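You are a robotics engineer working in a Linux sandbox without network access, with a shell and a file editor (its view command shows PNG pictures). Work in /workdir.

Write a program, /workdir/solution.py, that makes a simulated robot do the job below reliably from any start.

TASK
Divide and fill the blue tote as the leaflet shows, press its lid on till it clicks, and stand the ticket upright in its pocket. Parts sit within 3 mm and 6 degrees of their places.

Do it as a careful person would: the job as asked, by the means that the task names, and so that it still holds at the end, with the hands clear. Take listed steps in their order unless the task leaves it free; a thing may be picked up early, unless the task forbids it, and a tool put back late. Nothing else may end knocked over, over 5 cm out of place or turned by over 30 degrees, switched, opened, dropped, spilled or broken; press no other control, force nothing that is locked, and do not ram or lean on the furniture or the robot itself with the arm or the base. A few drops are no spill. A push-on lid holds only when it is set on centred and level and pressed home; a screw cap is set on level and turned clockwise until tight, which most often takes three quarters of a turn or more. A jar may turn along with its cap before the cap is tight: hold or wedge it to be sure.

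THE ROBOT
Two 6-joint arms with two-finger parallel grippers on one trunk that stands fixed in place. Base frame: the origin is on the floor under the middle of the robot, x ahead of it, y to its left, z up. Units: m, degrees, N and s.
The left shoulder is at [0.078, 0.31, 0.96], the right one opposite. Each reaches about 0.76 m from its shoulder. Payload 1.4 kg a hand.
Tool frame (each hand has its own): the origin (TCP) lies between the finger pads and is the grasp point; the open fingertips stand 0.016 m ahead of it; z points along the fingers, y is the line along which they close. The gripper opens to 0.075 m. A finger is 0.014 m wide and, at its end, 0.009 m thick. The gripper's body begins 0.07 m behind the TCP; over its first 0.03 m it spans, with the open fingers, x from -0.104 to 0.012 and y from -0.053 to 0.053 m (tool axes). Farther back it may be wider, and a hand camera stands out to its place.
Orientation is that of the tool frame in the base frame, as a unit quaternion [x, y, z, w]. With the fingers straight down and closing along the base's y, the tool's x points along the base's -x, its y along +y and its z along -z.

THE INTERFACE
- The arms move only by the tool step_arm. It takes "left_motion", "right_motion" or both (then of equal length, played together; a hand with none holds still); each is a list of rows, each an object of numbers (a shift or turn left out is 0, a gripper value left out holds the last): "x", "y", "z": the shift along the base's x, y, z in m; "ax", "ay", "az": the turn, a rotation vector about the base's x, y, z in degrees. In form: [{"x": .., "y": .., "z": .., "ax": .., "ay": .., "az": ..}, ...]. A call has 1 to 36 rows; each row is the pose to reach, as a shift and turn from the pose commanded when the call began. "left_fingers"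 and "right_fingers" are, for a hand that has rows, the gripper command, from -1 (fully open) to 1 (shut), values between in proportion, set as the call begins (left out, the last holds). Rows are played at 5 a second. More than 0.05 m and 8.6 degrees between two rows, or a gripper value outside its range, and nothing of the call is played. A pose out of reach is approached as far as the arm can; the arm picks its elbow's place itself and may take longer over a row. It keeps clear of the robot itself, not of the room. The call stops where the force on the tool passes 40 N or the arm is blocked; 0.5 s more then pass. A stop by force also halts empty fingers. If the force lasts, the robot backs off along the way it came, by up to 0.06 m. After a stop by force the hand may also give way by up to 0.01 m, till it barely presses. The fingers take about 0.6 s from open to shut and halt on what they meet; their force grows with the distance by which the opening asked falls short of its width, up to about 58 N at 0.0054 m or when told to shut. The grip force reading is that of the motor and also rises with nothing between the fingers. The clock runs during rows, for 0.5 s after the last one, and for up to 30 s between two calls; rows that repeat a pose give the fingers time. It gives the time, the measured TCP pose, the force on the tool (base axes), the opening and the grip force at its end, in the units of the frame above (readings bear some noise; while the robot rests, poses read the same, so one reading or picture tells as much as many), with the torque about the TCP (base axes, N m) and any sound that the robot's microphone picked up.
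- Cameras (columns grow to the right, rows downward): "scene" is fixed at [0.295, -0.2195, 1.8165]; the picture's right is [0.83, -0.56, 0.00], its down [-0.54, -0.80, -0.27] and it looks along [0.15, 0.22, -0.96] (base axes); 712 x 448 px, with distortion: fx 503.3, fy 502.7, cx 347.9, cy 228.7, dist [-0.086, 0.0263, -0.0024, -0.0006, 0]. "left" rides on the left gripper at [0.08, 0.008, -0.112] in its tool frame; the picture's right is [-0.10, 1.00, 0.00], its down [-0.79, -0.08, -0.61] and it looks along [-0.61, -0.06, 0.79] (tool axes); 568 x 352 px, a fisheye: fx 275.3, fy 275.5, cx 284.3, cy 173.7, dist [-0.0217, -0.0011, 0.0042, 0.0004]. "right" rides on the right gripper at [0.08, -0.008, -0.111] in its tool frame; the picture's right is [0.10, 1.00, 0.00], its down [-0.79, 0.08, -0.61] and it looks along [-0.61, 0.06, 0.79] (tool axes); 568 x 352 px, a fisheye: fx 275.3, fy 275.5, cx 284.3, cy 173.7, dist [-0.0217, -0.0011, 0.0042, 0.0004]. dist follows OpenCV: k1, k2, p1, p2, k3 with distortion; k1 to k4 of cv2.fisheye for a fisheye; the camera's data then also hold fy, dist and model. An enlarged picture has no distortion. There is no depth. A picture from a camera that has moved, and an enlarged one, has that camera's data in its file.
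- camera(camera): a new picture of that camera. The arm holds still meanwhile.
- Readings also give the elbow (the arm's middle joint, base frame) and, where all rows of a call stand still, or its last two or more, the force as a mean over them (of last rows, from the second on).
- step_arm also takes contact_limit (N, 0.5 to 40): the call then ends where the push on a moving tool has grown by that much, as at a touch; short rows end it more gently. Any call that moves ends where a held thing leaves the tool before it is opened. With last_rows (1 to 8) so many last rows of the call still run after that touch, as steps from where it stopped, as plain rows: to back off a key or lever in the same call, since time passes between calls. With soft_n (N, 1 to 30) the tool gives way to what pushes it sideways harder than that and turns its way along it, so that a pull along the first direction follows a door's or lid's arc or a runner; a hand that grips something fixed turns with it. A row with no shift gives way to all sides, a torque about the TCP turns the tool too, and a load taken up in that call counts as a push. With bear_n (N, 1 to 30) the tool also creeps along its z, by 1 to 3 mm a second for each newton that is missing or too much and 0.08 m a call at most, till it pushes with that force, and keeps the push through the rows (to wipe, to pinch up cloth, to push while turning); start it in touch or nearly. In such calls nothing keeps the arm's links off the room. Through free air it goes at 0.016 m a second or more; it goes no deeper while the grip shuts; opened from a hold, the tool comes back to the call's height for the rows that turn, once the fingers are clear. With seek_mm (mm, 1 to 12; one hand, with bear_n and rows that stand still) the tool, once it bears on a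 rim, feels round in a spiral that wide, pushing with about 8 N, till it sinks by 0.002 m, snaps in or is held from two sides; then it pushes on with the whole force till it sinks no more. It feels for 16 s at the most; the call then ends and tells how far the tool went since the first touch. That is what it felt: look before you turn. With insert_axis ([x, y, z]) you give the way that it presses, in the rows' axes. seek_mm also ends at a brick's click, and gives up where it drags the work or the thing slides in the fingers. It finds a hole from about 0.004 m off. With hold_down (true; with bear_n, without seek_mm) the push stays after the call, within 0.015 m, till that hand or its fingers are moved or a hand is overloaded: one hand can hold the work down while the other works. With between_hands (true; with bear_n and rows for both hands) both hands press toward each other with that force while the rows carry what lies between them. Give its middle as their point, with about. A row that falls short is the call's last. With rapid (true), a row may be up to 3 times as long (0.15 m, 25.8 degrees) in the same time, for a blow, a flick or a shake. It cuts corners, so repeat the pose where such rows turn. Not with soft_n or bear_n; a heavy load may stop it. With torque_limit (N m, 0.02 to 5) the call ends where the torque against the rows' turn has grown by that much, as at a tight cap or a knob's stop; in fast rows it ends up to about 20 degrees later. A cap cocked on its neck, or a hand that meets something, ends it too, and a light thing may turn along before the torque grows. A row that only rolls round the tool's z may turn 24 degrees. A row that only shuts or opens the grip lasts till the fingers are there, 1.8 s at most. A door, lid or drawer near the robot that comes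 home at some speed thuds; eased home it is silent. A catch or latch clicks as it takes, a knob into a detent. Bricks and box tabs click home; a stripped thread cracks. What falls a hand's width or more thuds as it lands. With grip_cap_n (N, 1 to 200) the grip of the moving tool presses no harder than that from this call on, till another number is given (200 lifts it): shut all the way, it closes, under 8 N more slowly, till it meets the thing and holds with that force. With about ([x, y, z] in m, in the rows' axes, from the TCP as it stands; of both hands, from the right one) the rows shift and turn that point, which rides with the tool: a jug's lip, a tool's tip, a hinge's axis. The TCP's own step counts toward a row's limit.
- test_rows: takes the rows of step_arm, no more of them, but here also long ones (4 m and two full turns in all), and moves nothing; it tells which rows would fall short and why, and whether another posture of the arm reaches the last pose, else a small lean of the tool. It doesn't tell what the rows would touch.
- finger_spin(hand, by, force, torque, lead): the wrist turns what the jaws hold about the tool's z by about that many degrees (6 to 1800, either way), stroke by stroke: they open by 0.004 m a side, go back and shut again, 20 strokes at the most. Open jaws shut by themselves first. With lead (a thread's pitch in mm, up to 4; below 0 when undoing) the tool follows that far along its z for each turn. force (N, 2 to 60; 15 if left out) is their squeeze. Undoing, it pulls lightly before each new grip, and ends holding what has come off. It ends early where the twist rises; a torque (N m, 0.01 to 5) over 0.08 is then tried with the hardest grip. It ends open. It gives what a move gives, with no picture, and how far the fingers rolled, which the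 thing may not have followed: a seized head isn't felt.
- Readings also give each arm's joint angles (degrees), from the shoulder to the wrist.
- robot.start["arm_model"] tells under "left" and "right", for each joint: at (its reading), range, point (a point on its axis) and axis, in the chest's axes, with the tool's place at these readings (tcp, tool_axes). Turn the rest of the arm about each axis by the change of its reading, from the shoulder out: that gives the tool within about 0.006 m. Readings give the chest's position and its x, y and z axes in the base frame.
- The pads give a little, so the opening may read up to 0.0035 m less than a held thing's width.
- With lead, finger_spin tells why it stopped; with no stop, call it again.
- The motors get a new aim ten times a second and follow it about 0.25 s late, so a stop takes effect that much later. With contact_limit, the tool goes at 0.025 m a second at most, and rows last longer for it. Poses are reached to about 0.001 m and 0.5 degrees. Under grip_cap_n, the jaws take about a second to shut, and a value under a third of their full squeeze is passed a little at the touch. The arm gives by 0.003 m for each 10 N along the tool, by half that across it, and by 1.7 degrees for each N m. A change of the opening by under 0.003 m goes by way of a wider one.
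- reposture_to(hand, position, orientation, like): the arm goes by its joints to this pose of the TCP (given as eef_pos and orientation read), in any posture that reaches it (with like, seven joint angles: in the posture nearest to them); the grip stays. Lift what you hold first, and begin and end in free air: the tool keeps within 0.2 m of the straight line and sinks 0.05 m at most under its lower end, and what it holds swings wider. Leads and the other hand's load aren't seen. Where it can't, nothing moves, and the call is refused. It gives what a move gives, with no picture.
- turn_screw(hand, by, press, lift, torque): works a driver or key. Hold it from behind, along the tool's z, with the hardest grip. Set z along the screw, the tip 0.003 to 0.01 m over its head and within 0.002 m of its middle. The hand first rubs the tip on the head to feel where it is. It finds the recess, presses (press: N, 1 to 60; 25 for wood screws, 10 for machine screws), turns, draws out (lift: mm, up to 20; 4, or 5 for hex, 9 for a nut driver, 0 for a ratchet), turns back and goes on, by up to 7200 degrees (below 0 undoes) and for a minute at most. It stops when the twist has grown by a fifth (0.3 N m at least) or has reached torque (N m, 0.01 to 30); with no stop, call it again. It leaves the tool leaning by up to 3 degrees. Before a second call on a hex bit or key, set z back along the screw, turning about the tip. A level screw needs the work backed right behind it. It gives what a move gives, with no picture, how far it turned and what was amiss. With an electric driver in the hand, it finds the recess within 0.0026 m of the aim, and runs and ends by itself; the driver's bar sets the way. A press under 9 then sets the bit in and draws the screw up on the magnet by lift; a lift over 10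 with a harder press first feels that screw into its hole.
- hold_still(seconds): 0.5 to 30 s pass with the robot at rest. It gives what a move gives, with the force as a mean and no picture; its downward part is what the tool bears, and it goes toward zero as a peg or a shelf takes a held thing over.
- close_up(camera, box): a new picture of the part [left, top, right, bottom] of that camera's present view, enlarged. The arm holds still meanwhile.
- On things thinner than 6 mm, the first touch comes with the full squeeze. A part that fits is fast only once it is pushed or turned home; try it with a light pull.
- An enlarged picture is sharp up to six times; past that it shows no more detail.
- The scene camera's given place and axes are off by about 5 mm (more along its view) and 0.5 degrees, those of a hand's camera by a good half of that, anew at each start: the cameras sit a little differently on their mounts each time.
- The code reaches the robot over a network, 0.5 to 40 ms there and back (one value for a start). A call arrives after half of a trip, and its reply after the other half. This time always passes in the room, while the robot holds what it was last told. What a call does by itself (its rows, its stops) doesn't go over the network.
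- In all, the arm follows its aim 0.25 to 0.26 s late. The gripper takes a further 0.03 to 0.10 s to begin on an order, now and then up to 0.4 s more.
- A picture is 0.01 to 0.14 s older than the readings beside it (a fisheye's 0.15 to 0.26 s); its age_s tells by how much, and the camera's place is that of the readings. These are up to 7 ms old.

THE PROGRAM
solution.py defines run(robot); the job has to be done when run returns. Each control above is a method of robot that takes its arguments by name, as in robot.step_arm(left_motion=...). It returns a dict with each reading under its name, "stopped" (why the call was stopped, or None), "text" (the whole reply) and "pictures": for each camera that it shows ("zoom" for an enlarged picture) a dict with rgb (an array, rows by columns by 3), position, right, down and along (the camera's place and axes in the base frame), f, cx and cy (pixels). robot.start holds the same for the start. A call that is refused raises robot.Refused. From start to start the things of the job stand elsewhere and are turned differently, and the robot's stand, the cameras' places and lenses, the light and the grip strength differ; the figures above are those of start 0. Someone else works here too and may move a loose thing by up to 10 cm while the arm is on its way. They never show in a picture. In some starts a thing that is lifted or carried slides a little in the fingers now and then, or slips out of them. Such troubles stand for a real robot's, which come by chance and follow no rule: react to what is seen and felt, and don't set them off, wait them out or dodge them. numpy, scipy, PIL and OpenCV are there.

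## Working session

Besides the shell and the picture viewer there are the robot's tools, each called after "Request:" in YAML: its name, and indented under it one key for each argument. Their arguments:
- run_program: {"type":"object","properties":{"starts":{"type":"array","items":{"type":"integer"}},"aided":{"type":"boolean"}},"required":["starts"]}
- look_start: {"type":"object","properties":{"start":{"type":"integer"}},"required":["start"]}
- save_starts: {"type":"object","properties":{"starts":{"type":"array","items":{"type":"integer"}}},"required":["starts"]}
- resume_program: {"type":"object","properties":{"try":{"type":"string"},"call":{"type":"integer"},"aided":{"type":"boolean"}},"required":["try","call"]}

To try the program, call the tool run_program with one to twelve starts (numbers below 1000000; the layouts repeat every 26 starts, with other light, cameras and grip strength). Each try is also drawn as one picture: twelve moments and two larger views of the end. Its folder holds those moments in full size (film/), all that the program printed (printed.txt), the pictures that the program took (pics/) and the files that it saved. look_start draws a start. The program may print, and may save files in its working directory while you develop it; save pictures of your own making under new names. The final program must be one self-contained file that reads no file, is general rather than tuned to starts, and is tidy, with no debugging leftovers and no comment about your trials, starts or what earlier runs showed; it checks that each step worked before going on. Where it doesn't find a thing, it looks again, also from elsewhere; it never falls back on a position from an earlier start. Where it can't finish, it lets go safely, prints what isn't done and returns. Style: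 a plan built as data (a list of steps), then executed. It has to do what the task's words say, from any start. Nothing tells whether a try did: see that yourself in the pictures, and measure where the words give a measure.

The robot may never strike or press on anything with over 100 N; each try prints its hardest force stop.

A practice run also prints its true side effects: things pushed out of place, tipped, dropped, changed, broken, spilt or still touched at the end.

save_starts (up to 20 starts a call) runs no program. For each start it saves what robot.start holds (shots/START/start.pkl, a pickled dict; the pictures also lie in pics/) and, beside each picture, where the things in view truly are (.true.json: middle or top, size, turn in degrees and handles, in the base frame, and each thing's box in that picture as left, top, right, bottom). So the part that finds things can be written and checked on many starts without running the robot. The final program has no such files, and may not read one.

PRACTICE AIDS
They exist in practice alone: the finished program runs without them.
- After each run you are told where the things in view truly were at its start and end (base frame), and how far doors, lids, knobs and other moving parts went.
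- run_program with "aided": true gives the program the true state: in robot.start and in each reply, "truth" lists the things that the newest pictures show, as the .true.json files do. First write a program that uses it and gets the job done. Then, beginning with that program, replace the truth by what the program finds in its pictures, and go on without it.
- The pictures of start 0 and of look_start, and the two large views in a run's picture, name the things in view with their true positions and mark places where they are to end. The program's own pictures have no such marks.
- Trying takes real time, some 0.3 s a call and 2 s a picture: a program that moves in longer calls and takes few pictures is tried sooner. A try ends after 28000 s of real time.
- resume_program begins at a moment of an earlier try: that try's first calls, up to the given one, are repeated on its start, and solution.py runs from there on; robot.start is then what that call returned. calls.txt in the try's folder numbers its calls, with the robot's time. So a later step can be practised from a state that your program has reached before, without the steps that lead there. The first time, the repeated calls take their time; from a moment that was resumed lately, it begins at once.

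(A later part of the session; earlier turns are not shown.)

```bash
cd /workdir/dev; cat src/j_job.py src/k_run.py
```

```text
# ---------------------------------------------------------------- the steps of the job

BIASES = 0, -0.6, 0.6, -1.2, 1.2, 0
RIB_TOP, EASY = 41.0, 11.5
LID_PLACE = shift(z=38)
TICKET_PLACE = shift(0, -64, FLOOR)


def cornered(end, x, z, lean=8):
    """The ticket at its pocket, with the lower corner at that end down at `x` and `z`."""
    return standing(end * x, -66.5, z, -1.3 * end) @ turn("x", lean) @ turn("y", 4.5 * end) @ shift(-32 * end)


class Packer(Worker):
    """Each step does its part of the job and checks it, or raises Trouble."""

    def choose_berth(self):
        """Settle how the tote is to stand, on its spot or just beside it, so that the hands can put everything in."""
        arm, home = self.left, self.tote.position
        ticket = next(part for part in self.things if part.shape is TICKET)
        racks = [self.rack.pose] + self.drawn_racks()[-2:]
        moves = [(0, 0), (arm.radial(home), -25), (bearing(home), 30)]
        rim = [place(turn("z", angle), [88, 0, 25]) for angle in range(0, 360, 10)]

        def berth(move, yaw):
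            return standing(*place(standing(*home, move[0]), [move[1], 0, 0]), arm.radial(home) + yaw)

        @functools.cache
        def cost(move, yaw):
            pose = berth(move, yaw)
            return 20 / np.clip(clearance(place(pose, rim), self.others(self.tote)), 2, 15) + np.minimum([
                min(self.short_cost(rack, pose) + (rack is not racks[0]) for rack in racks),
                best_grip([arm], ticket, pose @ cornered(self.far_end(pose), 28, 20), [(CLOSED, pose)], RESERVE).cost,
                best_grip(self.arms, Thing(LID, pose @ LID_PLACE), pose @ LID_PLACE, []).cost / 2], 15).sum()

        def bother(move, yaw):
            return abs(move[1]) / 40 + abs(wrap(arm.radial(home) + yaw - bearing(self.tote.pose[:, 0]))) / 180 + abs(wrap(2 * yaw)) / 100

        least = np.inf
        for move, yaw in sorted(itertools.product(moves, [side + yaw for side in (0, 180) for yaw in range(-20, 21, 5)]), key=lambda way: bother(*way)):
            if bother(move, yaw) + EASY < least:
                total = bother(move, yaw) + max(cost(move, yaw - 5), cost(move, yaw + 5), EASY)
                least, self.berth = (total, berth(move, yaw)) if total < least else (least, self.berth)

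    def face_tote(self):
        note("YAW", bearing(self.tote.pose[:, 0]), bearing(self.berth[:, 0]))
        for _ in range(5):
            angle = wrap(bearing(self.berth[:, 0]) - bearing(self.tote.pose[:, 0]))
            if abs(angle) < 6 and apart(self.tote.pose, self.berth) < 15:
                return
            self.turn_tote(self.left, angle)
        raise Trouble("the tote doesn't turn")

    def ready_lid(self):
        """Bring the lid nearer now if the filled tote would stand in the hand's way."""
        later = [(FILLED, self.tote.pose)] + [(shape, pose) for shape, pose in self.others(self.lid) if shape not in TUBES]
        if best_grip(self.arms, self.lid, self.tote.pose @ LID_PLACE, later, 1.5 * RESERVE).cost == np.inf:
            self.relay(self.lid, self.tote.pose @ LID_PLACE, later)

    def turn_tote(self, arm, angle):
        """Take the tote by its wall to its berth, and turn it as far towards the angle as the wrist goes."""
        tote = self.tote

        def sweep(hold):
            poses = [standing(*self.berth[:2, 3], tote.position[2], bearing(tote.pose[:, 0]) + part) @ hold.pose
                     for part in np.linspace(0, angle, int(abs(angle) / 6) + 2)]
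            return list(itertools.takewhile(lambda pose: effort(arm, pose, hold.opening, [], 12) < np.inf, poses))

        hold = max(holds(TOTE), key=lambda hold: len(sweep(hold)) - effort(arm, tote.pose @ hold.pose, hold.opening, self.others(tote)))
        self.fetch(Grip(0, arm, tote, hold, np.eye(4), np.eye(4)))
        poses = sweep(hold)
        arm.lift(20)
        arm.move(shift(z=24) @ poses[0], step=15)
        arm.play([arm.joints(shift(z=24) @ pose) for pose in poses])
        arm.move(shift(z=-3) @ poses[-1], step=9, rest=2)
        self.release(14)
        if not self.refit(self.view(arm, corners(tote)), tote, ROUGH):
            self.find(arm, tote)

    def inspect(self, view, thing, goal, spread):
        """Look at a thing that was put into the tote; return whether it is seen, and its offset from its goal."""
        thing.put(self.tote.pose @ goal, self.tote)
        thing.tries += 1
        self.refit(view, self.tote, NEAR)
        seen = self.refit(view, thing, spread)
        note("PLACED", thing.name, seen, place(inverse(self.tote.pose), thing.position), self.offset(thing, goal))
        return seen, self.offset(thing, goal)

    def slot_divider(self, shape, goal):
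        """Where a divider comes down on the ribs, the height of that touch tells how low it hangs in the fingers."""
        arm, thing, goal = self.take(shape, goal)
        aside = 0.0
        for bias in BIASES:
            height = self.slide_in(goal @ shift(z=RIB_TOP - FLOOR), bias, aside)
            stray = self.offset(thing, goal)[1]
            if height > -6:
                thing.put(shift(z=np.clip(height, -1.5, 1.5) - height) @ thing.pose, arm)
            elif abs(stray) < 3 and (height := self.lower(goal, [(0, aside, z) for z in (20, 15, 10, 5, -1, -3)])) < 16.5:
                break
            aside = np.clip(aside - 0.7 * stray * (abs(stray) > 1.2), -7, 7)
            arm.lift(54 - self.offset(thing, goal)[2])
        else:
            raise Trouble(f"the {thing.name} doesn't go into its slots")
        if height > 1.5:
            self.lower(goal, [(0, aside, -4 - min(height, 5))])
        self.release(8, self.tote)
        for view in self.circle(arm, self.tote.position, [(40, 15, 290)]):
            seen, offset = self.inspect(view, thing, goal, (0.7, 1.5, 5, 2, 4, 1.5))
            if thing.tries < 3 and (not seen or any(abs(offset[1:]) > (4, 5, 8, 4, 4))):
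                raise Trouble(f"the {thing.name} isn't home in its slots")
        thing.put(self.tote.pose @ goal, self.tote)
        thing.in_place = True

    def stand_tube(self, shape, goal):
        arm, thing, goal = self.take(shape, goal)
        for _ in range(4):
            self.line_up(goal @ shift(0.5), (76, 50), 1.2)
            if self.lower_tube(thing, goal):
                break
            arm.lift(62 - self.offset(thing, goal)[2])
        else:
            raise Trouble(f"the {thing.name} doesn't go into its cell")
        self.release(9, self.tote)
        seen, offset = self.inspect(self.view(arm, corners(self.tote)), thing, goal, (3, 3, 0.5, 0.3, 0.3, 0.01))
        if not seen and thing.tries < 3:
            self.find(arm, thing)
            raise Trouble(f"the {thing.name} isn't seen standing in its cell")
        along, across = goal[:2, :2] @ (offset[:2] + [0.7, 0])
        off = np.hypot(along, min(abs(across), 2))
        if shape is not SLEEVE and off > 2.2 + 0.2 * thing.tries:
            raise Trouble(f"the {thing.name} stands {off:.1f} mm off its place")
        thing.put(self.tote.pose @ goal, self.tote)
        thing.in_place = True

    def lower_tube(self, tube, goal):
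        """Lower a tube till it stands, or till the fingers are just above the dividers; tell whether it got so far."""
        least = TOTE.height + 1 - FLOOR - place(inverse(tube.local), hand_points(self.grip.hold.width))[:, 2].min()
        for z, offset in self.sink(goal, np.maximum((44, 39, 33, 27, 17, 9, 2, -1.5, -2, -3, -4), least), 1.4):
            if np.hypot(*offset[:2]) > 7.5:
                return False
            if z < max(least + 0.1, 0) and offset[2] < max(least + 2, 1) or z < 20 and offset[2] > 33:
                break
        return offset[2] < max(least, 0) + 6

    def clicked(self):
        return any("snap" in arm.heard for arm in self.arms)

    def close_tote(self):
        if not self.lid.in_place:
            self.set_lid()
        if not self.clicked():
            self.press_lid()
        if not self.clicked():
            self.lid.in_place = False
            raise Trouble("the lid didn't click")
        self.tote.shape = CLOSED
        self.things = [thing for thing in self.things if thing.base is not self.tote and thing is not self.lid]

    def set_lid(self):
        arm, lid, goal = self.take(LID, LID_PLACE)
        for _ in range(5):
            self.line_up(goal, (50, 35), 1.2)
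            for z, offset in self.sink(goal, (30, 25, 20, 15, 11, 9, 6, 3, 0, -2, -3, -4)):
                if z == 15:
                    self.refit(self.view(arm, corners(self.tote)), self.tote, CLOSE)
                if z < 0 and offset[2] < 2.5 and np.hypot(*offset[:2]) < 2.5:
                    self.release(20)
                    lid.in_place = True
                    return
                if offset[2] > z + 12:
                    break
            arm.lift(45 - offset[2])
        raise Trouble("the lid doesn't go over the rim")

    def press_lid(self):
        """Press ever harder on the middle of the handle, with the fingers shut, till the lid snaps."""
        def touching(arm, tilt, z=0):
            return shift(*place(self.lid.pose, [0, 0, 54 + z])) @ tip_at(0, 0, 0, arm.radial(self.lid.position), tilt)

        arm, tilt = min(itertools.product(self.arms, (10, 20, 30, 40)),
                        key=lambda way: effort(way[0], touching(*way), 0, [], 2 * RESERVE) + way[1] / 25)
        handle = functools.partial(touching, arm, tilt)
        self.call(arm)
        self.hover(arm, self.lid, handle, (40, 15), 1.5, width=0)
        arm.move(handle(), step=5, rest=2)
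        for depth in range(30, 140, 12):
            clicked = self.clicked()
            arm.play([arm.pressing(handle(), depth)] * 3)
            note("press", depth, (arm.pose - handle())[:3, 3], arm.reply[arm.side + "_ft_force"])
            if clicked or arm.reply[arm.side + "_ft_force"][2] > 30:
                break
        arm.play([arm.joints(handle())] * 2)
        arm.lift(60)

    def far_end(self, tote):
        """1 if the pocket's +x end is the one farther from the left shoulder, else -1."""
        return np.sign(np.cos(np.radians(bearing(tote[:, 0]) - self.left.radial(tote[:, 3]))))

    def pocket_ticket(self):
        """The ticket is held by its edges and leans outward, so that the fingers pass the lid.

        One corner goes in through the pocket's open front and follows its back to the end, till the other drops in.
        """
        end = self.far_end(self.tote.pose)
        arm, ticket, _ = self.take(TICKET, cornered(end, 28, 20))

        def bottom():
            return place(inverse(self.tote.pose) @ ticket.pose, [[32, 0, 0], [-32, 0, 0]])

        def aim(x, z, steeper=0):
            lean = np.degrees(np.arctan((6 - ticket.local[0, 3]) / 29)) + spare
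            return cornered(end, x, z, np.clip(lean, 6, 10) - steeper) @ self.grip.end

        def lead(start, goal, swing):
            self.guide([aim(*point) for point in np.linspace(start, goal, 4)[1:]], -end * arm.sign * swing)
            note("go", goal, bottom().ravel(), untwist(inverse(self.tote.pose) @ ticket.pose @ inverse(self.grip.end))[3:], arm.reply[arm.side + "_ft_force"])

        for spare in 2, 0.5, 3.5, 1:
            self.hover(arm, self.tote, lambda z: self.tote.pose @ aim(22, 30 + z) @ inverse(ticket.local), (50, 0), 1.5, rise=55)
            note("go", untwist(ticket.local))
            lead((22, 30), (22, 17), 0)
            lead((22, 17), (22, 17), 1.7)
            for x in range(38, 60, 3):
                lead((x - 6, 15), (x, 15), 1.5)
                if bottom()[:, 2].max() < 20.5:
                    break
            lead((35, 15, 0), (34, 8, 1.5), 1.0)
            seen = self.refit(self.view(arm, corners(self.tote)), self.tote, NEAR)
            note("go", seen, bottom().ravel())
            if bottom()[:, 2].max() < 18.5 and bottom()[:, 1].mean() > -66:
                break
            arm.lift(30)
        else:
            raise Trouble("the ticket doesn't go into the pocket")
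        self.release(20, self.tote)
        ticket.in_place = True

    def check_ticket(self):
        """Look at the pocket's front to see whether the ticket stands in it and hides the blue wall."""
        ticket = next(thing for thing in self.things if thing.shape is TICKET)
        face = [[(x, 0, z) for x in range(-24, 25, 6) for z in (24, 30, 36)]]
        inward = np.sign(wrap(bearing(self.tote.pose[:, 1]) - self.left.radial(self.tote.position)))
        for swing, tilt in (60, 15), (45, 25), (75, 5):
            for view in self.circle(self.left, place(self.tote.pose, [0, -50, 20]), [(inward * swing, tilt, 270)], 100):
                ticket.put(self.tote.pose @ TICKET_PLACE, self.tote)
                seen = self.refit(view, self.tote, NEAR) and self.refit(view, ticket, (1, 1.5, 4, 5, 2, 1))
                offset = self.offset(ticket, TICKET_PLACE)
                blue = likeness("blue", view.sample(view.rgb, view.project(place(ticket.pose, face))[0])).mean()
                note("PLACED", "ticket", seen, offset, blue)
                if seen and blue < 0.4 and offset[2] < 5.5 and np.abs(offset[3:]).max() < 6:
                    return
        raise Trouble("the ticket isn't seen upright in its pocket")


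# ---------------------------------------------------------------- the plan and its execution

TRIES = 7
PLAN = [
    ("find the things on the table", Packer.survey),
    ("choose how the tote is to stand", Packer.choose_berth),
    ("turn the tote towards the left hand", Packer.face_tote),
    ("have the lid within reach", Packer.ready_lid),
    *[(f"slot in a {shape.name}", Packer.slot_divider, shape, goal) for shape in (LONG, SHORT) for goal in PLACES[shape]],
    *[(f"stand a {shape.name} in its cell", Packer.stand_tube, shape, goal) for shape in TUBES for goal in PLACES[shape]],
    ("press the lid on till it clicks", Packer.close_tote),
    ("stand the ticket in its pocket", Packer.pocket_ticket),
    ("see that the ticket stands upright", Packer.check_ticket),
]


def attempt(robot, packer, words, action, *arguments):
    """Do a step, again after each trouble; tell whether it worked."""
    for count in range(TRIES):
        try:
            if count:
                packer.recover(afresh=count == 3)
            action(packer, *arguments)
            return True
        except (Trouble, robot.Refused, ValueError, cv2.error) as trouble:
            note("trouble", trouble)
            print(f"Trouble while trying to {words}: {trouble}")
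    return False


def run(robot):
    packer = Packer(robot)
    done = len(list(itertools.takewhile(lambda step: attempt(robot, packer, *step), PLAN)))
    clear = attempt(robot, packer, "take the hands away", Packer.withdraw)
    undone = list(dict.fromkeys(step[0] for step in PLAN[done:])) + ["take the hands away"] * (not clear)
    print("Not done: " + "; ".join(undone) if undone else "The tote is filled and shut, and the ticket stands in its pocket.")
```

```bash
cd /workdir/dev; cat src/i_work.py
```

```text
# ---------------------------------------------------------------- handling things

SURE = {TOTE: 0.6, CLOSED: 0.5, LID: 0.6, RACK: 0.45, LONG: 0.5, SHORT: 0.5, TICKET: 0.35, SLEEVE: 0.35, FERRULE: 0.35, SPACER: 0.35}
DIM = 0.18
IN_HAND = (2, 1, 2, 0.3, 2, 0.4), (5, 2, 6, 0.3, 8, 0.4)
EDGE_ON, SLIPPED = (0.1, 1, 0.1, 0.3, 0.1, 0.4), (3, 1, 3, 0.3, 6, 0.4)
TOPPLED = (90, TABLE), (62, TABLE), (38, TABLE), (90, MAT + 42), (60, MAT + 25), (30, MAT + 10)
DRAWS = (12, 6), (20, 10), (28, 14), (36, 20)
FLOOR = 4.0
PLACES = {LONG: [shift(0, y, FLOOR) for y in (13, -24)], SHORT: [standing(x, 0, FLOOR, 90) for x in (-21.5, 21.5)],
          **{tube: [shift(x, y, FLOOR) for x in (0, -43, 43)] for tube, y in zip(TUBES, (34.5, -5.5, -40))}}


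def corners(thing, margin=14):
    shape = thing.shape
    low, high = ([-shape.radius] * 2 + [0], [shape.radius] * 2 + [60]) if shape in TUBES else (shape.low.min(0), shape.high.max(0))
    return place(thing.pose, list(itertools.product(*zip(np.subtract(low, margin), np.add(high, margin)))))


class Worker(Scene):
    """Picks things up and sets them down, looking before each touch."""
    grip = None

    def refit(self, view, thing, *spreads):
        """Update a thing from a view, trying the spreads in turn; tell whether it was seen."""
        sure = DIM if thing.shape is LONG and thing.base is self.tote else SURE[thing.shape]
        for spread in spreads:
            match = view.fit(self.group(thing), thing.pose, spread, self.others(thing))
            if thing is self.rack and match.score > 0.35:
                match = self.refit_rack(view, match)
            if match.score > sure and match.points > 45:
                thing.put(match.pose, thing.base)
                return True
        return False

    def refit_rack(self, view, match):
        """Better a match of the rack by seeing how each plate sits and leans in its slot."""
        rack = self.rack
        for _ in range(2):
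            rack.put(match.pose)
            for part in self.things:
                if part.base is rack:
                    self.refit(view, part, (1.5, 0.1, 0.02, 3, 0.02, 0.02))
            match = view.fit(self.group(rack), levelled(rack.pose, rack.position[2]), CLOSE, self.others(rack))
        return match

    def refit_held(self, view):
        """See how the held thing sits: square to the pads, along which it can slide and turn."""
        thing, hold = self.grip.thing, self.grip.hold.pose
        thing.local = twist(untwist(thing.local @ hold) * [1, 1, 1, 0, 1, 0]) @ inverse(hold)
        if thing.shape in (LONG, SHORT) and self.grip.is_firm():
            self.refit(view, thing, EDGE_ON)
            thing.put(view.fit_end(thing.shape, thing.pose), thing.base)
            return self.refit(view, thing, EDGE_ON)
        if thing.shape in TUBES and self.grip.is_firm():
            return self.refit_held_tube(view, thing, hold)
        order = [1, 0, 2, 4, 3, 5] if abs(hold[0, 1]) > 0.7 else slice(None)
        return self.grip.is_firm() and self.refit(view, thing, *np.array(IN_HAND)[:, order])

    def refit_held_tube(self, view, tube, hold):
        """A tube that is in plain sight and doesn't match well has slid down between the pads or swung about them."""
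        def fit(guess, spread):
            return view.fit([appearance(tube.shape, guess)], guess, spread, self.others(tube))

        match, pads = fit(tube.pose, IN_HAND[0]), shift(*place(hold, [0, 0, 10]))
        if match.score < 0.46 and match.points > 45:
            moves = [pads @ turn("y", swing) @ shift(z=-slide) @ inverse(pads) for swing in (0, -15, 15) for slide in (0, 8, 16, 24)]
            slipped = [fit(tube.base.pose @ inverse(hold) @ move, SLIPPED) for move in moves]
            note("SLID", tube.name, round(match.score, 2), [round(m.score, 2) for m in slipped])
            match = max([match] + [other for other in slipped if other.score > 0.44 and other.points > 45], key=lambda m: m.score)
        note("HELD", tube.name, round(match.score, 2), match.points, untwist(inverse(tube.pose) @ match.pose))
        if match.score > SURE[tube.shape] and match.points > 45:
            tube.put(match.pose, tube.base)
        return match.score > SURE[tube.shape]

    def traces(self, views, thing, area):
        """Where the views may show a thing at rest, as (match, pose); a tube may have toppled."""
        others = [(other.shape, other.pose) for other in self.things if thing not in (other, other.base)]
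        rests = [(self.group(thing), np.eye(4), MAT if thing is self.tote else RACK_FLOOR if thing is self.rack else TABLE)]
        if thing.shape in TUBES:
            for tilt, floor in TOPPLED:
                toppled = thing.shape.leaning(tilt)
                shape, offset = appearance(thing.shape, toppled)
                rests.append(([(shape, toppled @ offset)], toppled, floor))
        if thing is self.lid:
            rests += [(alone(LID), np.eye(4), MAT + 42)]
        for group, offset, floor in rests:
            for _, match in self.spot(views, group, floor, area if floor <= RACK_FLOOR else self.tote.position[:2] + [[-75], [75]], others):
                pose = (match.pose if thing in (self.tote, self.lid) or leans(offset) else levelled(match.pose, floor)) @ offset
                turned = thing in (self.tote, self.rack) and pose[:3, 0] @ thing.pose[:3, 0] < 0
                afloat = floor > RACK_FLOOR and apart(match.pose, self.tote.pose) > 85 or abs(match.pose[2, 3] - floor) > 20
                if leans(offset):
                    afloat |= clearance(place(pose, [[0, 0, 30], [0, 0, 45], [0, 0, 60]]), others) > thing.shape.radius + 8
                    match = Match(match.pose, match.information, 0.85 * match.score, match.points)
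                if match.score > max(SURE[thing.shape], 0.45) and match.points > 90 and not turned and not afloat:
                    if clearance(place(pose, [[0, 0, 45 if thing is self.lid else thing.shape.height / 2]]), others) > 8:
                        yield match, pose

    def find(self, arm, thing):
        """Look for a thing that isn't where it was, from one side after another and at last all over the table."""
        found = []
        for side in ALL_ROUND:
            found += self.traces(self.circle(arm, thing.position, [side], 150), thing, thing.position[:2] + [[-200], [200]])
            if any(match.score > SURE[thing.shape] + 0.2 and match.points > 140 for match, _ in found):
                break
        else:
            found += self.traces(self.sweep(), thing, AREA)
        if not found:
            raise Trouble(f"the {thing.name} can't be found")
        _, pose = max(found, key=lambda trace: trace[0].merit - apart(trace[1], thing.pose) / 2000)
        note("FOUND", thing.name, pose[:3, 3], (pose - thing.pose)[:3, 3], round(tilt_of(pose)), [(round(m.score, 2), m.points) for m, _ in found])
        if thing.shape in TUBES and tilt_of(pose) < 15 and np.abs(place(inverse(self.tote.pose), pose[:3, 3])[:2]).max() < 55:
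            thing.put(self.tote.pose @ levelled(inverse(self.tote.pose) @ pose, FLOOR), self.tote)
        else:
            thing.put(pose)

    def hover(self, arm, stand, target, heights, tolerance, width=None, rise=35):
        """Bring the tool to `target(height)`, which depends on `stand`, till the camera sees it there."""
        stage, held = 0, self.grip and self.grip.thing
        for _ in range(8):
            arm.settle(arm.within_reach(target(heights[stage])), rise, width=width if stage or held else 0)
            view = self.view(arm, np.vstack([corners(thing) for thing in (stand, held) if thing]))
            if held and not (self.refit_held(view) or stage and self.grip.is_firm()):
                raise Trouble(f"the {held.name} isn't seen in the fingers")
            if not self.refit(view, stand, NEAR if tilt_of(stand.pose) < 15 else LYING):
                self.find(arm, stand)
                raise Trouble(f"the {stand.name} wasn't where it had been")
            point = held.local if held else shift(z=16)
            wanted, reached = arm.within_reach(target(heights[stage])) @ point, arm.pose @ point
            error, off = untwist(inverse(wanted) @ reached), apart(wanted, reached)
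            note("hover", stand.name, error)
            if stage and off < tolerance and np.abs(error[3:]).max() < 1.5 * tolerance:
                break
            stage = int(off < 15)
        if not stage or off > 2 * tolerance + 1 or arm.margin(target(0)) < -4:
            raise Trouble(f"the hand doesn't come to rest over the {stand.name}")

    def fetch(self, grip):
        """Line the fingers up over a thing and grip it."""
        arm, thing, hold = grip.arm, grip.thing, grip.hold
        thing.put(thing.pose @ grip.start, thing.base)
        self.call(arm)
        aim = hold.pose
        for last in False, False, False, True:
            self.hover(arm, thing.base or thing, lambda z: shift(z=z) @ thing.gripped @ aim, (60, 28), 2.0, hold.opening)
            arm.move(thing.gripped @ aim, step=10, rest=2)
            miss = place(inverse(arm.pose) @ thing.gripped @ hold.pose, [0, 0, 10])[0]
            note("down", untwist(inverse(arm.target) @ arm.pose), round(miss, 1))
            if abs(miss) < hold.slack or last:
                break
            aim = aim @ shift(0.5 * miss)
            arm.lift(60)
        arm.grip(0, hold.force)
        note("width", arm.width)
        if not grip.is_firm():
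            arm.grip(hold.opening)
            arm.lift(70)
            if thing.shape in TUBES:
                self.find(arm, thing)
            raise Trouble(f"the fingers missed the {thing.name}")
        grip.home = thing.gripped
        thing.put(grip.home, arm)
        thing.local[1, 3] = 0 if thing is not self.tote else thing.local[1, 3]
        self.grip = grip

    def release(self, gap, base=None):
        arm, thing = self.grip.arm, self.grip.thing
        self.grip = None
        thing.put(thing.pose, base)
        arm.grip(min(arm.width + gap, OPEN))
        arm.lift(70)

    def easiest(self, shape, goal, reserve=0):
        """The best grip on any thing of a shape that isn't in its place yet; one that is in the tote comes first."""
        loose = [thing for thing in self.things if thing.shape is shape and not thing.in_place]
        if not loose:
            self.note_tubes(self.sweep())
            raise Trouble(f"a {shape.name} is missing")
        loose = [thing for thing in loose if apart(thing.pose, self.tote.pose) < 90] or loose
        return min((best_grip(self.arms, thing, self.tote.pose @ goal, self.others(thing), reserve) for thing in loose),
                   key=lambda grip: (grip.cost, grip.thing.position[0]))

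    def take(self, shape, goal):
        """Pick up the handiest thing of a shape, unless one is held; return the arm, the thing and its goal."""
        if not self.grip:
            grip = self.easiest(shape, goal)
            for _ in range(2):
                if grip.cost == np.inf and shape in TUBES + (LID,):
                    self.relay(grip.thing, self.tote.pose @ goal, self.others(grip.thing))
                    grip = self.easiest(shape, goal)
            if grip.cost == np.inf:
                grip = self.easiest(shape, goal, STRETCH)
            if grip.cost == np.inf:
                raise Trouble(f"the {shape.name} is out of reach")
            note("TAKE", shape.name, grip.arm.side, round(180 - tilt_of(grip.hold.pose)), round(grip.cost, 1))
            racked = grip.thing.base is self.rack
            self.fetch(grip)
            grip.passing = False
            if racked:
                self.draw_rack()
            grip.arm.lift(85)
        return self.grip.arm, self.grip.thing, goal @ self.grip.end

    def drawn_racks(self):
        """Poses of the rack a little nearer than it first stood."""
        return [self.rack_home @ shift(y=-way) @ turn("z", sense * angle) for way, angle in DRAWS for sense in (-1, 1)]

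    def short_cost(self, rack, tote):
        """How hard it is to take the short dividers that are left from the rack to the tote, at those poses."""
        others = [(other.shape, other.pose) for other in self.things if other.base is None and other not in (self.rack, self.tote)]
        shorts = [part for part in self.things if part.base is self.rack and part.shape is SHORT]
        if shorts and clearance(place(rack, RACK.top_edge()[0]), others + [(TOTE, tote)]) < 3:
            return np.inf
        others += [(RACK, rack), (TOTE, tote)] + [(LONG, tote @ goal) for goal in PLACES[LONG]]
        return max((best_grip([self.left], Thing(SHORT, rack @ levelled(part.local, 0)), tote @ goal, others, RESERVE).cost
                    for part in shorts for goal in PLACES[SHORT]), default=0)

    def draw_rack(self):
        """Draw the rack a little nearer by the gripped divider, if those behind it are hard to reach."""
        arm, rack = self.grip.arm, self.rack
        now, *places = [levelled(pose, rack.position[2]) for pose in [rack.pose] + self.drawn_racks()]
        hand = inverse(now) @ arm.pose
        costs = [max(self.short_cost(pose, self.tote.pose), 6) if arm.margin(pose @ hand) > -3 else np.inf for pose in places]
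        if min(costs) + 1 < self.short_cost(now, self.tote.pose):
            note("DRAW", np.argmin(costs) + 1, np.array(costs))
            arm.drag(places[np.argmin(costs)] @ hand)
            note("DRAW", untwist(inverse(places[np.argmin(costs)] @ hand) @ arm.pose))
            rack.put(levelled(arm.pose @ inverse(hand), now[2, 3]))

    def free_spots(self, thing):
        """Places among the other things where a thing can stand on the table, the nearest first."""
        about = np.array([other.position for other in self.things if other.base is None] + [self.berth[:3, 3] + [90, -250, 0]])
        yaws = np.add((0, -25, 25, -45, 45) if thing is self.lid else (0,), bearing(thing.pose[:, 0]))
        spots = [standing(x, y, TABLE, yaw) for x in np.arange(self.berth[0, 3], about[:, 0].max(), 20)
                 for y in np.arange(about[:, 1].min(), about[:, 1].max(), 20) for yaw in yaws]
        rim, others = thing.shape.top_edge()[0] * [1, 1, 0.2], self.others(thing)
        far = max(place(thing.pose, rim)[:, 0].max(), about[:, 0].max() + 20)
        for spot in sorted(spots, key=lambda spot: apart(spot, thing.pose))[:400 * len(yaws)]:
            points = place(spot, rim)
            if points[:, 0].max() <= far and clearance(points, others) > 22 and (thing is self.lid or apart(spot, self.berth) > 160):
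                yield spot

    def best_stop(self, thing, stops, later, most):
        """Of (stop, goal) pairs, the first from which a thing easily goes on, or the best of `most`, as (cost, grip, stop)."""
        ways = [(np.inf, None, None)]
        for (stop, goal), grip in zip(stops, best_grips(self.arms, thing, (stop for stop, _ in stops), self.others(thing))):
            if grip.cost < np.inf:
                onward = best_grip(self.arms, Thing(thing.shape, stop), goal, later, 2 * RESERVE)
                ways.append((onward.cost + grip.cost / 10, grip, stop))
                if onward.cost < 5.5 or len(ways) > most:
                    break
        return min(ways, key=lambda way: way[0])

    def relay(self, thing, goal, later):
        """Set a thing that no grip takes to its goal on a free spot from which one does, among the `later` bodies.

        A toppled tube that can't be stood up is laid down so that it can.
        """
        spots = list(self.free_spots(thing))
        cost, grip, spot = self.best_stop(thing, [(spot, goal) for spot in spots], later, 40)
        if cost == np.inf and tilt_of(thing.pose) > 45:
            stops = [(spot @ turn("z", yaw) @ thing.shape.leaning(90), spot) for spot in spots[::3] for yaw in range(0, 180, 30)]
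            cost, grip, spot = self.best_stop(thing, stops, later, 60)
        if cost == np.inf:
            raise Trouble(f"the {thing.name} is out of reach")
        note("RELAY", thing.name, thing.position, spot[:3, 3], grip.arm.side, round(180 - tilt_of(grip.hold.pose)))
        self.fetch(grip)
        grip.arm.lift(85)
        self.set_down(spot @ grip.end)

    def set_down(self, spot):
        """Put the held thing on the table."""
        arm, thing = self.grip.arm, self.grip.thing
        arm.settle(shift(z=40) @ spot @ inverse(thing.local), 45)
        self.refit_held(self.view(arm, corners(thing)))
        arm.settle(shift(z=20) @ spot @ inverse(thing.local), 30)
        arm.move(shift(z=-3) @ spot @ inverse(thing.local), step=7, rest=2)
        self.release(18)
        thing.put(shift(*(thing.pose - spot)[:2, 3]) @ spot)

    def offset(self, thing, goal):
        return untwist(inverse(self.tote.pose @ goal) @ thing.pose)

    def line_up(self, goal, heights, tolerance=1.0):
        arm, thing = self.grip.arm, self.grip.thing
        self.hover(arm, self.tote, lambda z: self.tote.pose @ shift(z=z) @ goal @ inverse(thing.local), heights, tolerance)

    def guide(self, poses, swing=0.0):
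        """Lead the held thing through poses in the tote's frame, the first joint pulling `swing` degrees aside."""
        arm, thing = self.grip.arm, self.grip.thing
        poses = [self.tote.pose @ pose @ inverse(thing.local) for pose in poses]
        arm.target = poses[-1]
        arm.play([arm.joints(pose) + [swing, 0, 0, 0, 0, 0] for pose in poses + poses[-1:] * 2])

    def lower(self, goal, path):
        """Lower the held thing along (x, y, z) steps from its goal; tell the height that it got to."""
        arm, thing = self.grip.arm, self.grip.thing
        self.guide([goal @ shift(*step) for step in path])
        note("lower", path[-1][2], self.offset(thing, goal), arm.reply[arm.side + "_ft_force"])
        return self.offset(thing, goal)[2]

    def sink(self, goal, heights, ahead=0.0):
        """Lower the held thing to one height after another, each step steered against the stray of the last."""
        steer = np.zeros(3)
        for z in heights:
            wanted = np.array([ahead if z < 30 else ahead / 2, 0, z])
            self.lower(goal, [wanted + steer])
            yield z, self.offset(self.grip.thing, goal)
            steer = np.clip(steer + [0.65, 0.55, 0.4] * (wanted - self.offset(self.grip.thing, goal)[:3]), [-4, -4, -9], 4)

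    def slide_in(self, mouth, bias, aside):
        """A divider comes down a little to one end of its slot and slides along till that end drops in too."""
        outward = (inverse(self.tote.pose @ mouth) @ turn("z", self.grip.arm.radial(self.tote.position)))[:2, :2]
        along, inward = np.array([np.sign(outward[0] @ [1, -1]), 0]), np.array([0, -outward[1, 0]])
        slide = (-1.2, 0, 5), (-1.2, 0.5, 0.5), (0.3, 1, -0.5), (1.8, 1, -1.5), (1.8, 0.5, -5), (0.6, 0, -8), (0, 0, -12)
        self.line_up(mouth @ shift(*(bias - 1.2) * along), (24, 11))
        return self.lower(mouth, [(*(bias + x) * along + y * inward + [0, aside], z) for x, y, z in slide])

    def recover(self, afresh):
        """Rise clear after a trouble and look for a thing that has left the fingers; `afresh` puts a held one down."""
        for arm in self.arms:
            if arm.pose[2, 3] < 860:
                if 0.7 < arm.width < 8 and not self.grip:
                    arm.grip(arm.width + 12)
                arm.lift(865 - arm.pose[2, 3])
        if self.grip:
            self.grip.arm.grip(0, self.grip.hold.force)
            if not self.grip.is_firm():
                arm, thing, self.grip = self.grip.arm, self.grip.thing, None
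                note("DROP", thing.name, thing.position, place(inverse(self.tote.pose), thing.position))
                thing.put(levelled(thing.pose, TABLE))
                self.find(arm, thing)
            elif self.grip.passing or afresh and self.grip.thing.shape not in PLATES:
                self.put_aside()

    def put_aside(self):
        """Set the held thing down where it came from or, if that was in the tote or aslant, on the nearest free spot."""
        arm, thing, home = self.grip.arm, self.grip.thing, self.grip.home
        if thing is not self.tote and (leans(home) or apart(home, self.tote.pose) < 90):
            spots = (spot @ way for spot in self.free_spots(thing) for way in symmetries(thing.shape, spot))
            home = next((spot for spot in spots if arm.margin(shift(z=40) @ spot @ inverse(thing.local)) > 5), home)
        self.set_down(home)

    def withdraw(self):
        """Set down whatever is still held, and take both hands away."""
        if self.grip:
            self.put_aside()
        for arm in self.arms:
            self.park(arm)
```

```bash
cd /workdir/dev; cat src/a_head.py src/b_geom.py src/c_shapes.py
```

```text
"""Divide and fill the blue tote, press its lid on and stand the ticket in its pocket.

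Lengths are in millimetres and angles in degrees; poses are 4x4 matrices.
"""
import contextlib
import functools
import itertools

import cv2
import numpy as np
from scipy.optimize import least_squares
from scipy.spatial.transform import Rotation


# ---------------------------------------------------------------- poses and kinematics

def shift(x=0.0, y=0.0, z=0.0):
    pose = np.eye(4)
    pose[:3, 3] = x, y, z
    return pose


def twist(vector):
    """The pose of a shift and a rotation vector."""
    pose = shift(*vector[:3])
    pose[:3, :3] = cv2.Rodrigues(np.radians(np.array(vector[3:], float)))[0]
    return pose


def untwist(pose):
    return np.r_[pose[:3, 3], Rotation.from_matrix(pose[:3, :3]).as_rotvec(degrees=True)]


def turn(axis, angle):
    i, j = {"x": (1, 2), "y": (2, 0), "z": (0, 1)}[axis]
    pose = np.eye(4)
    pose[i, i] = pose[j, j] = np.cos(np.radians(angle))
    pose[j, i] = np.sin(np.radians(angle))
    pose[i, j] = -pose[j, i]
    return pose


def inverse(pose):
    result = np.eye(4)
    result[:3, :3] = pose[:3, :3].T
    result[:3, 3] = -pose[:3, :3].T @ pose[:3, 3]
    return result


def place(pose, points):
    return np.asarray(points, float) @ pose[:3, :3].T + pose[:3, 3]


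def bearing(vector):
    return np.degrees(np.arctan2(vector[1], vector[0]))


def wrap(angle):
    return (angle + 180) % 360 - 180


def tilt_of(pose):
    return np.degrees(np.arccos(np.clip(pose[2, 2], -1, 1)))


def standing(x, y, z, yaw=0.0):
    return shift(x, y, z) @ turn("z", yaw)


def pointing(heading, tilt=0.0, lean=0.0):
    """Fingers down, the camera looking along `heading`; `tilt` raises the fingers that way."""
    return turn("z", heading) @ turn("y", -tilt) @ turn("x", lean) @ turn("y", 180)


UPPER_ARM, FOREARM, ELBOW_BEND, WRIST, HAND, HAND_OFFSET, SHOULDER = 264, 252.24, 13.76, 74, 166, 44.6, 20
JOINT_LOW = np.array([-148, -15, 34, -88, 2, -113])
JOINT_HIGH = np.array([72, 118, 150, 87, 178, 113])


def arm_base(sign):
    return np.array([60.0, 300.0 * sign, 960.0])


def forward(sign, q):
    """The tool's pose at six joint angles; sign is 1 for the left arm and -1 for the right."""
    return (shift(*arm_base(sign)) @ turn("z", -sign * q[0]) @ shift(SHOULDER)
            @ turn("y", q[1]) @ shift(z=UPPER_ARM) @ turn("y", q[2] - ELBOW_BEND) @ shift(z=FOREARM)
            @ turn("y", q[3] + ELBOW_BEND) @ shift(z=WRIST) @ turn("x", sign * (90 - q[4]))
            @ turn("z", -sign * q[5]) @ shift(HAND_OFFSET, 0, HAND))


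def backward(sign, pose):
    """The joint angles for a pose; the elbow is straight where the pose is too far away."""
    wrist = place(pose, [-HAND_OFFSET, 0, -HAND]) - arm_base(sign)
    swing = bearing(wrist)
    hand = turn("z", -swing) @ pose
    pitch = np.degrees(np.arctan2(hand[0, 2], hand[2, 2])) % 360
    yaw = -np.degrees(np.arcsin(np.clip(hand[1, 2], -1, 1)))
    roll = bearing((turn("x", -yaw) @ turn("y", -pitch) @ hand)[:, 0])
    out = np.hypot(*wrist[:2]) - SHOULDER - WRIST * np.sin(np.radians(pitch))
    up = wrist[2] - WRIST * np.cos(np.radians(pitch))
    bend = np.arccos(np.clip((out**2 + up**2 - UPPER_ARM**2 - FOREARM**2) / (2 * UPPER_ARM * FOREARM), -1, 1))
    lift = np.degrees(np.arctan2(out, up) - np.arctan2(FOREARM * np.sin(bend), UPPER_ARM + FOREARM * np.cos(bend)))
    elbow = np.degrees(bend) + ELBOW_BEND
    return np.array([-sign * swing, lift, elbow, pitch - lift - elbow, 90 - sign * yaw, -sign * roll])


# ---------------------------------------------------------------- the things' shapes

TABLE, MAT = 740.0, 743.0


class Blocks:
    """A body of boxes (x0, x1, y0, y1, z0, z1) with rounded edges; the first box holds its top face."""

    def __init__(self, name, colour, boxes, bevel, corner=1.5):
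        self.name, self.colour, self.bevel = name, colour, bevel
        boxes = np.array(boxes, float)
        self.low, self.high = boxes[:, 0::2], boxes[:, 1::2]
        self.height, self.span = self.high[0, 2], np.hypot(*abs(boxes[:, :4]).max(0).reshape(2, 2).max(1))
        samples = []
        for low, high in zip(self.low, self.high):
            for axis, side1, side2 in itertools.product(range(3), (-1, 1), (-1, 1)):
                along, normal1, normal2 = np.roll(np.eye(3), -axis, 0) * [[1], [side1], [side2]]
                middle = (low + high + (high - low) * (normal1 + normal2)) / 2
                half = (high - low)[axis] / 2 - corner
                for step in np.linspace(-half, half, max(0, int(half) + 1)):
                    point = middle + along * step
                    beside = point + 0.1 * np.array([normal1 + normal2, normal1 - normal2, normal2 - normal1])
                    if self.distance(beside).min() > 0:
                        samples.append([point, along, normal1, normal2])
        self.edges = np.array(samples).transpose(1, 0, 2)

    def distance(self, points):
        outside = np.maximum(self.low[..., None] - points.T, points.T - self.high[..., None])
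        return (np.linalg.norm(np.maximum(outside, 0), axis=1) + np.minimum(outside.max(1), 0)).min(0)

    def hides(self, eye, points):
        ray = (eye - points)[:, None] + 1e-9
        near, far = (self.low - points[:, None]) / ray, (self.high - points[:, None]) / ray
        enter, leave = np.minimum(near, far).max(2), np.maximum(near, far).min(2)
        return ((leave > np.maximum(enter, 0)) & (enter < 1)).any(1)

    def outline(self, eye, grazing):
        """Points of the contour as seen from `eye`, with its direction and its outward direction.

        A face doesn't count where the sine of the angle at which it is seen is under `grazing`.
        """
        points, along, normal1, normal2 = self.edges
        sight = eye - points
        outward = np.cross(along, sight)
        outward *= (np.sign((outward * (normal1 + normal2)).sum(1)) / np.linalg.norm(outward, axis=1))[:, None]
        least = grazing * np.linalg.norm(sight, axis=1)
        keep = ((sight * normal1).sum(1) > least) != ((sight * normal2).sum(1) > least)
        keep[keep] = ~self.hides(eye, (points + 0.2 * (normal1 + normal2))[keep])
        return (points + self.bevel * (outward - normal1 - normal2))[keep], along[keep], outward[keep]

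    def top_edge(self, every=5):
        """Points on the edge of the top face, with their outward directions."""
        points, along, normal1, normal2 = self.edges
        keep = (points[:, 2] == self.height) & (normal1[:, 2] + normal2[:, 2] > 0) & (along[:, 2] == 0)
        return points[keep][::every], (normal1 + normal2)[keep][::every] * [1, 1, 0]


class Comb(Blocks):
    """A slotted block, known by the edges of its top face alone."""

    def outline(self, eye, grazing):
        points, outward = self.top_edge(2)
        return points, np.cross([0, 0, 1], outward), outward


class Tube:
    """An open tube that stands on its origin; one without a wall is known by its flanks alone."""
    height = 60.0

    def __init__(self, name, colour, radius, wall, grooves=()):
        self.name, self.colour, self.grooves = name, colour, grooves
        self.radius, self.wall, self.span = radius, wall, radius
        angles = np.radians(np.arange(0, 360, 7.5))
        self.spokes = np.c_[np.cos(angles), np.sin(angles), 0 * angles]

    def leaning(self, tilt):
        """The pose at which it rests on the floor with that tilt, its middle over the origin."""
        pose = turn("y", tilt) @ shift(z=-30)
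        return shift(z=30 * pose[2, 2] - self.radius * pose[2, 0]) @ pose

    def distance(self, points):
        outside = np.array([np.hypot(*points[:, :2].T) - self.radius, abs(points[:, 2] - 30) - 30])
        return np.hypot(*np.maximum(outside, 0)) + np.minimum(outside.max(0), 0)

    def hides(self, eye, points):
        ray = eye - points
        ends = np.sort((np.array([[0.0], [self.height]]) - points[:, 2]) / (ray[:, 2] + 1e-9), axis=0).clip(0, 1)
        nearest = (-(points * ray)[:, :2].sum(1) / ((ray[:, :2] ** 2).sum(1) + 1e-9)).clip(*ends)
        return (ends[1] > ends[0]) & (np.hypot(*(points + ray * nearest[:, None])[:, :2].T) < self.radius)

    def outline(self, eye, grazing):
        rim, normals = self.top_edge(1)
        near = self.spokes[self.spokes @ eye > self.radius * 1.2]
        points = [near * self.radius + [0, 0, z] for z in self.grooves]
        outward = [near + [0, 0, 1] for _ in self.grooves]
        for z, up in (0, -1), (self.height, 1):
            facing = self.wall and (eye[2] - z) * up > 0
            points.append((rim * [1, 1, 0] if facing else near * self.radius) + [0, 0, z])
            outward.append(normals if facing else near + [0, 0, up])
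        count = 24 if self.wall else 56
        for side in (-1, 1):
            angle = np.radians(bearing(eye)) + side * np.arccos(min(1, self.radius / np.hypot(*eye[:2])))
            spoke = np.tile([np.cos(angle), np.sin(angle), 0], (count, 1))
            points.append(spoke * self.radius + np.outer(np.linspace(3, 57, count), [0, 0, 1]))
            outward.append(spoke)
        points, outward = np.vstack(points), np.vstack(outward)
        along = np.cross([0, 0, 1], outward)
        along[-2 * count:] = 0, 0, 1
        return points, along, outward

    def top_edge(self, every=2):
        spokes = self.spokes[::every]
        points = np.vstack([spokes * self.radius, spokes * (self.radius - self.wall)])
        return points + [0, 0, self.height], np.vstack([spokes, -spokes])


class End:
    """The chamfers at the near end of a divider that is seen edge-on."""

    def __init__(self, divider):
        self.name, self.colour, self.half = "end", divider.colour, divider.high[:, 0].max()

    def outline(self, eye, grazing):
        marks = (self.half - 2, 0, 38), (self.half, 0, 36), (self.half, 0, 2)
        points = np.repeat(marks, (5, 16, 16 * (abs(eye[0]) > self.half + 4)), 0) * [np.sign(eye[0]), 1, 1]
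        return points, np.tile([0, 1, 0], (len(points), 1)), np.sign(points * [1, 0, 0])


def slotted(name, colour, half, slots, low, high):
    """A divider, 3 thick and 38 high, with two slots from `low` to `high`."""
    ends = [-half] + [slot + side for slot in slots for side in (-1.85, 1.85)] + [half]
    tabs = [(x0, x1, -1.5, 1.5, 0, 38) for x0, x1 in zip(ends[::2], ends[1::2])]
    spine = (-half, half, -1.5, 1.5) + ((high, 38) if high < 38 else (0, low))
    return Blocks(name, colour, tabs + [spine], 0.5, 2.5)


POCKET = [(-37, 37, -62.5, -57.5, 0, 22), (-37, -33, -68, -57.5, 0, 22), (33, 37, -68, -57.5, 0, 22),
          (-37, -27, -68, -65.5, 0, 22), (27, 37, -68, -65.5, 0, 22), (-37, 37, -68, -65.5, 0, 8),
          (-37, 37, -68, -57.5, 0, 4)]
TOTE = Blocks("tote", "blue", [(-66, 66, -57.5, -54.5, 0, 44), (-66, 66, 54.5, 57.5, 0, 44), (-66, -63, -57.5, 57.5, 0, 44),
                               (63, 66, -57.5, 57.5, 0, 44), (-66, 66, -57.5, 57.5, 0, 4)] + POCKET, 0.85)
LID = Blocks("lid", "blue", [(-69.5, 69.5, -61, 61, 0, 32.2), (-32, 32, -6, 6, 32.2, 54)], 1.2)
CLOSED = Blocks("closed tote", "blue", [(-69.5, 69.5, -61, 61, 38, 70.2), (-32, 32, -6, 6, 70.2, 92),
                                        (-66, 66, -57.5, 57.5, 0, 38)] + POCKET, 1.1)
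FILLED = Blocks("filled tote", "blue", [(-76, 76, -68, 68, 0, 64)], 0)
LONG = slotted("long divider", "grey", 62.5, (-21.5, 21.5), 19, 38)
SHORT = slotted("short divider", "yellow", 54, (-24, 13), 0, 19)
TICKET = Blocks("ticket", "paper", [(-32, 32, -0.5, 0.5, 0, 44)], 0.1)
TEETH = [-92] + [slot + side for slot in range(-76, 77, 38) for side in (-1.6, 1.6)] + [92]
RACK = Comb("rack", "wood", [(-40, 40, y0, y1, -6, 11.5) for y0, y1 in zip(TEETH[::2], TEETH[1::2])], 0)
SLEEVE = Tube("red sleeve", "red", 18, 3.0)
FERRULE = Tube("chrome ferrule", "chrome", 15, 2.5, (29.3, 30.7))
SPACER = Tube("black tube", "black", 12.5, 2.5)
GLINT = Tube("glint", "steel", 11, 0)


def appearance(shape, pose):
    """A toppled ferrule mirrors the table in its flanks, and shows as a slimmer, grey tube along its top."""
    return (GLINT, shift(*4 * pose[2, :3])) if shape is FERRULE and tilt_of(pose) > 45 else (shape, np.eye(4))


def hand_pieces(width, tip=0):
    """The corners of the hand's convex pieces in the tool frame, with fingers at least `tip` thick."""
    sections = [(16, -6, 2), (-10, -35, 6.5), (-25, -55, 12), (-62, -104, 25)]
    pieces = []
    for side, pair in itertools.product((-1, 1), zip(sections, sections[1:])):
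        pieces.append([(x, side * (width / 2 + y), z) for z, back, thick in pair
                       for x in (6, back) for y in (0, max(thick, tip))])
    pieces.append([(x, y, z) for z in (-62, -100) for x in (12, -104) for y in (-53, 53)])
    return np.array(pieces, float)


@functools.cache
def hand_points(width):
    """Points all over the hand and its camera, in the tool frame."""
    camera = [(x, y, z) for x, z in ((93, -104), (109, -124), (73, -121), (90, -140)) for y in (-26, 26)]
    ramps = [np.linspace([1, 0], [0, 1], count) for count in (6, 7, 3)]
    weights = np.einsum("ai,bj,ck->abcijk", *ramps).reshape(-1, 8)
    return np.vstack([weights @ piece for piece in list(hand_pieces(width, 9)) + [camera]])
```

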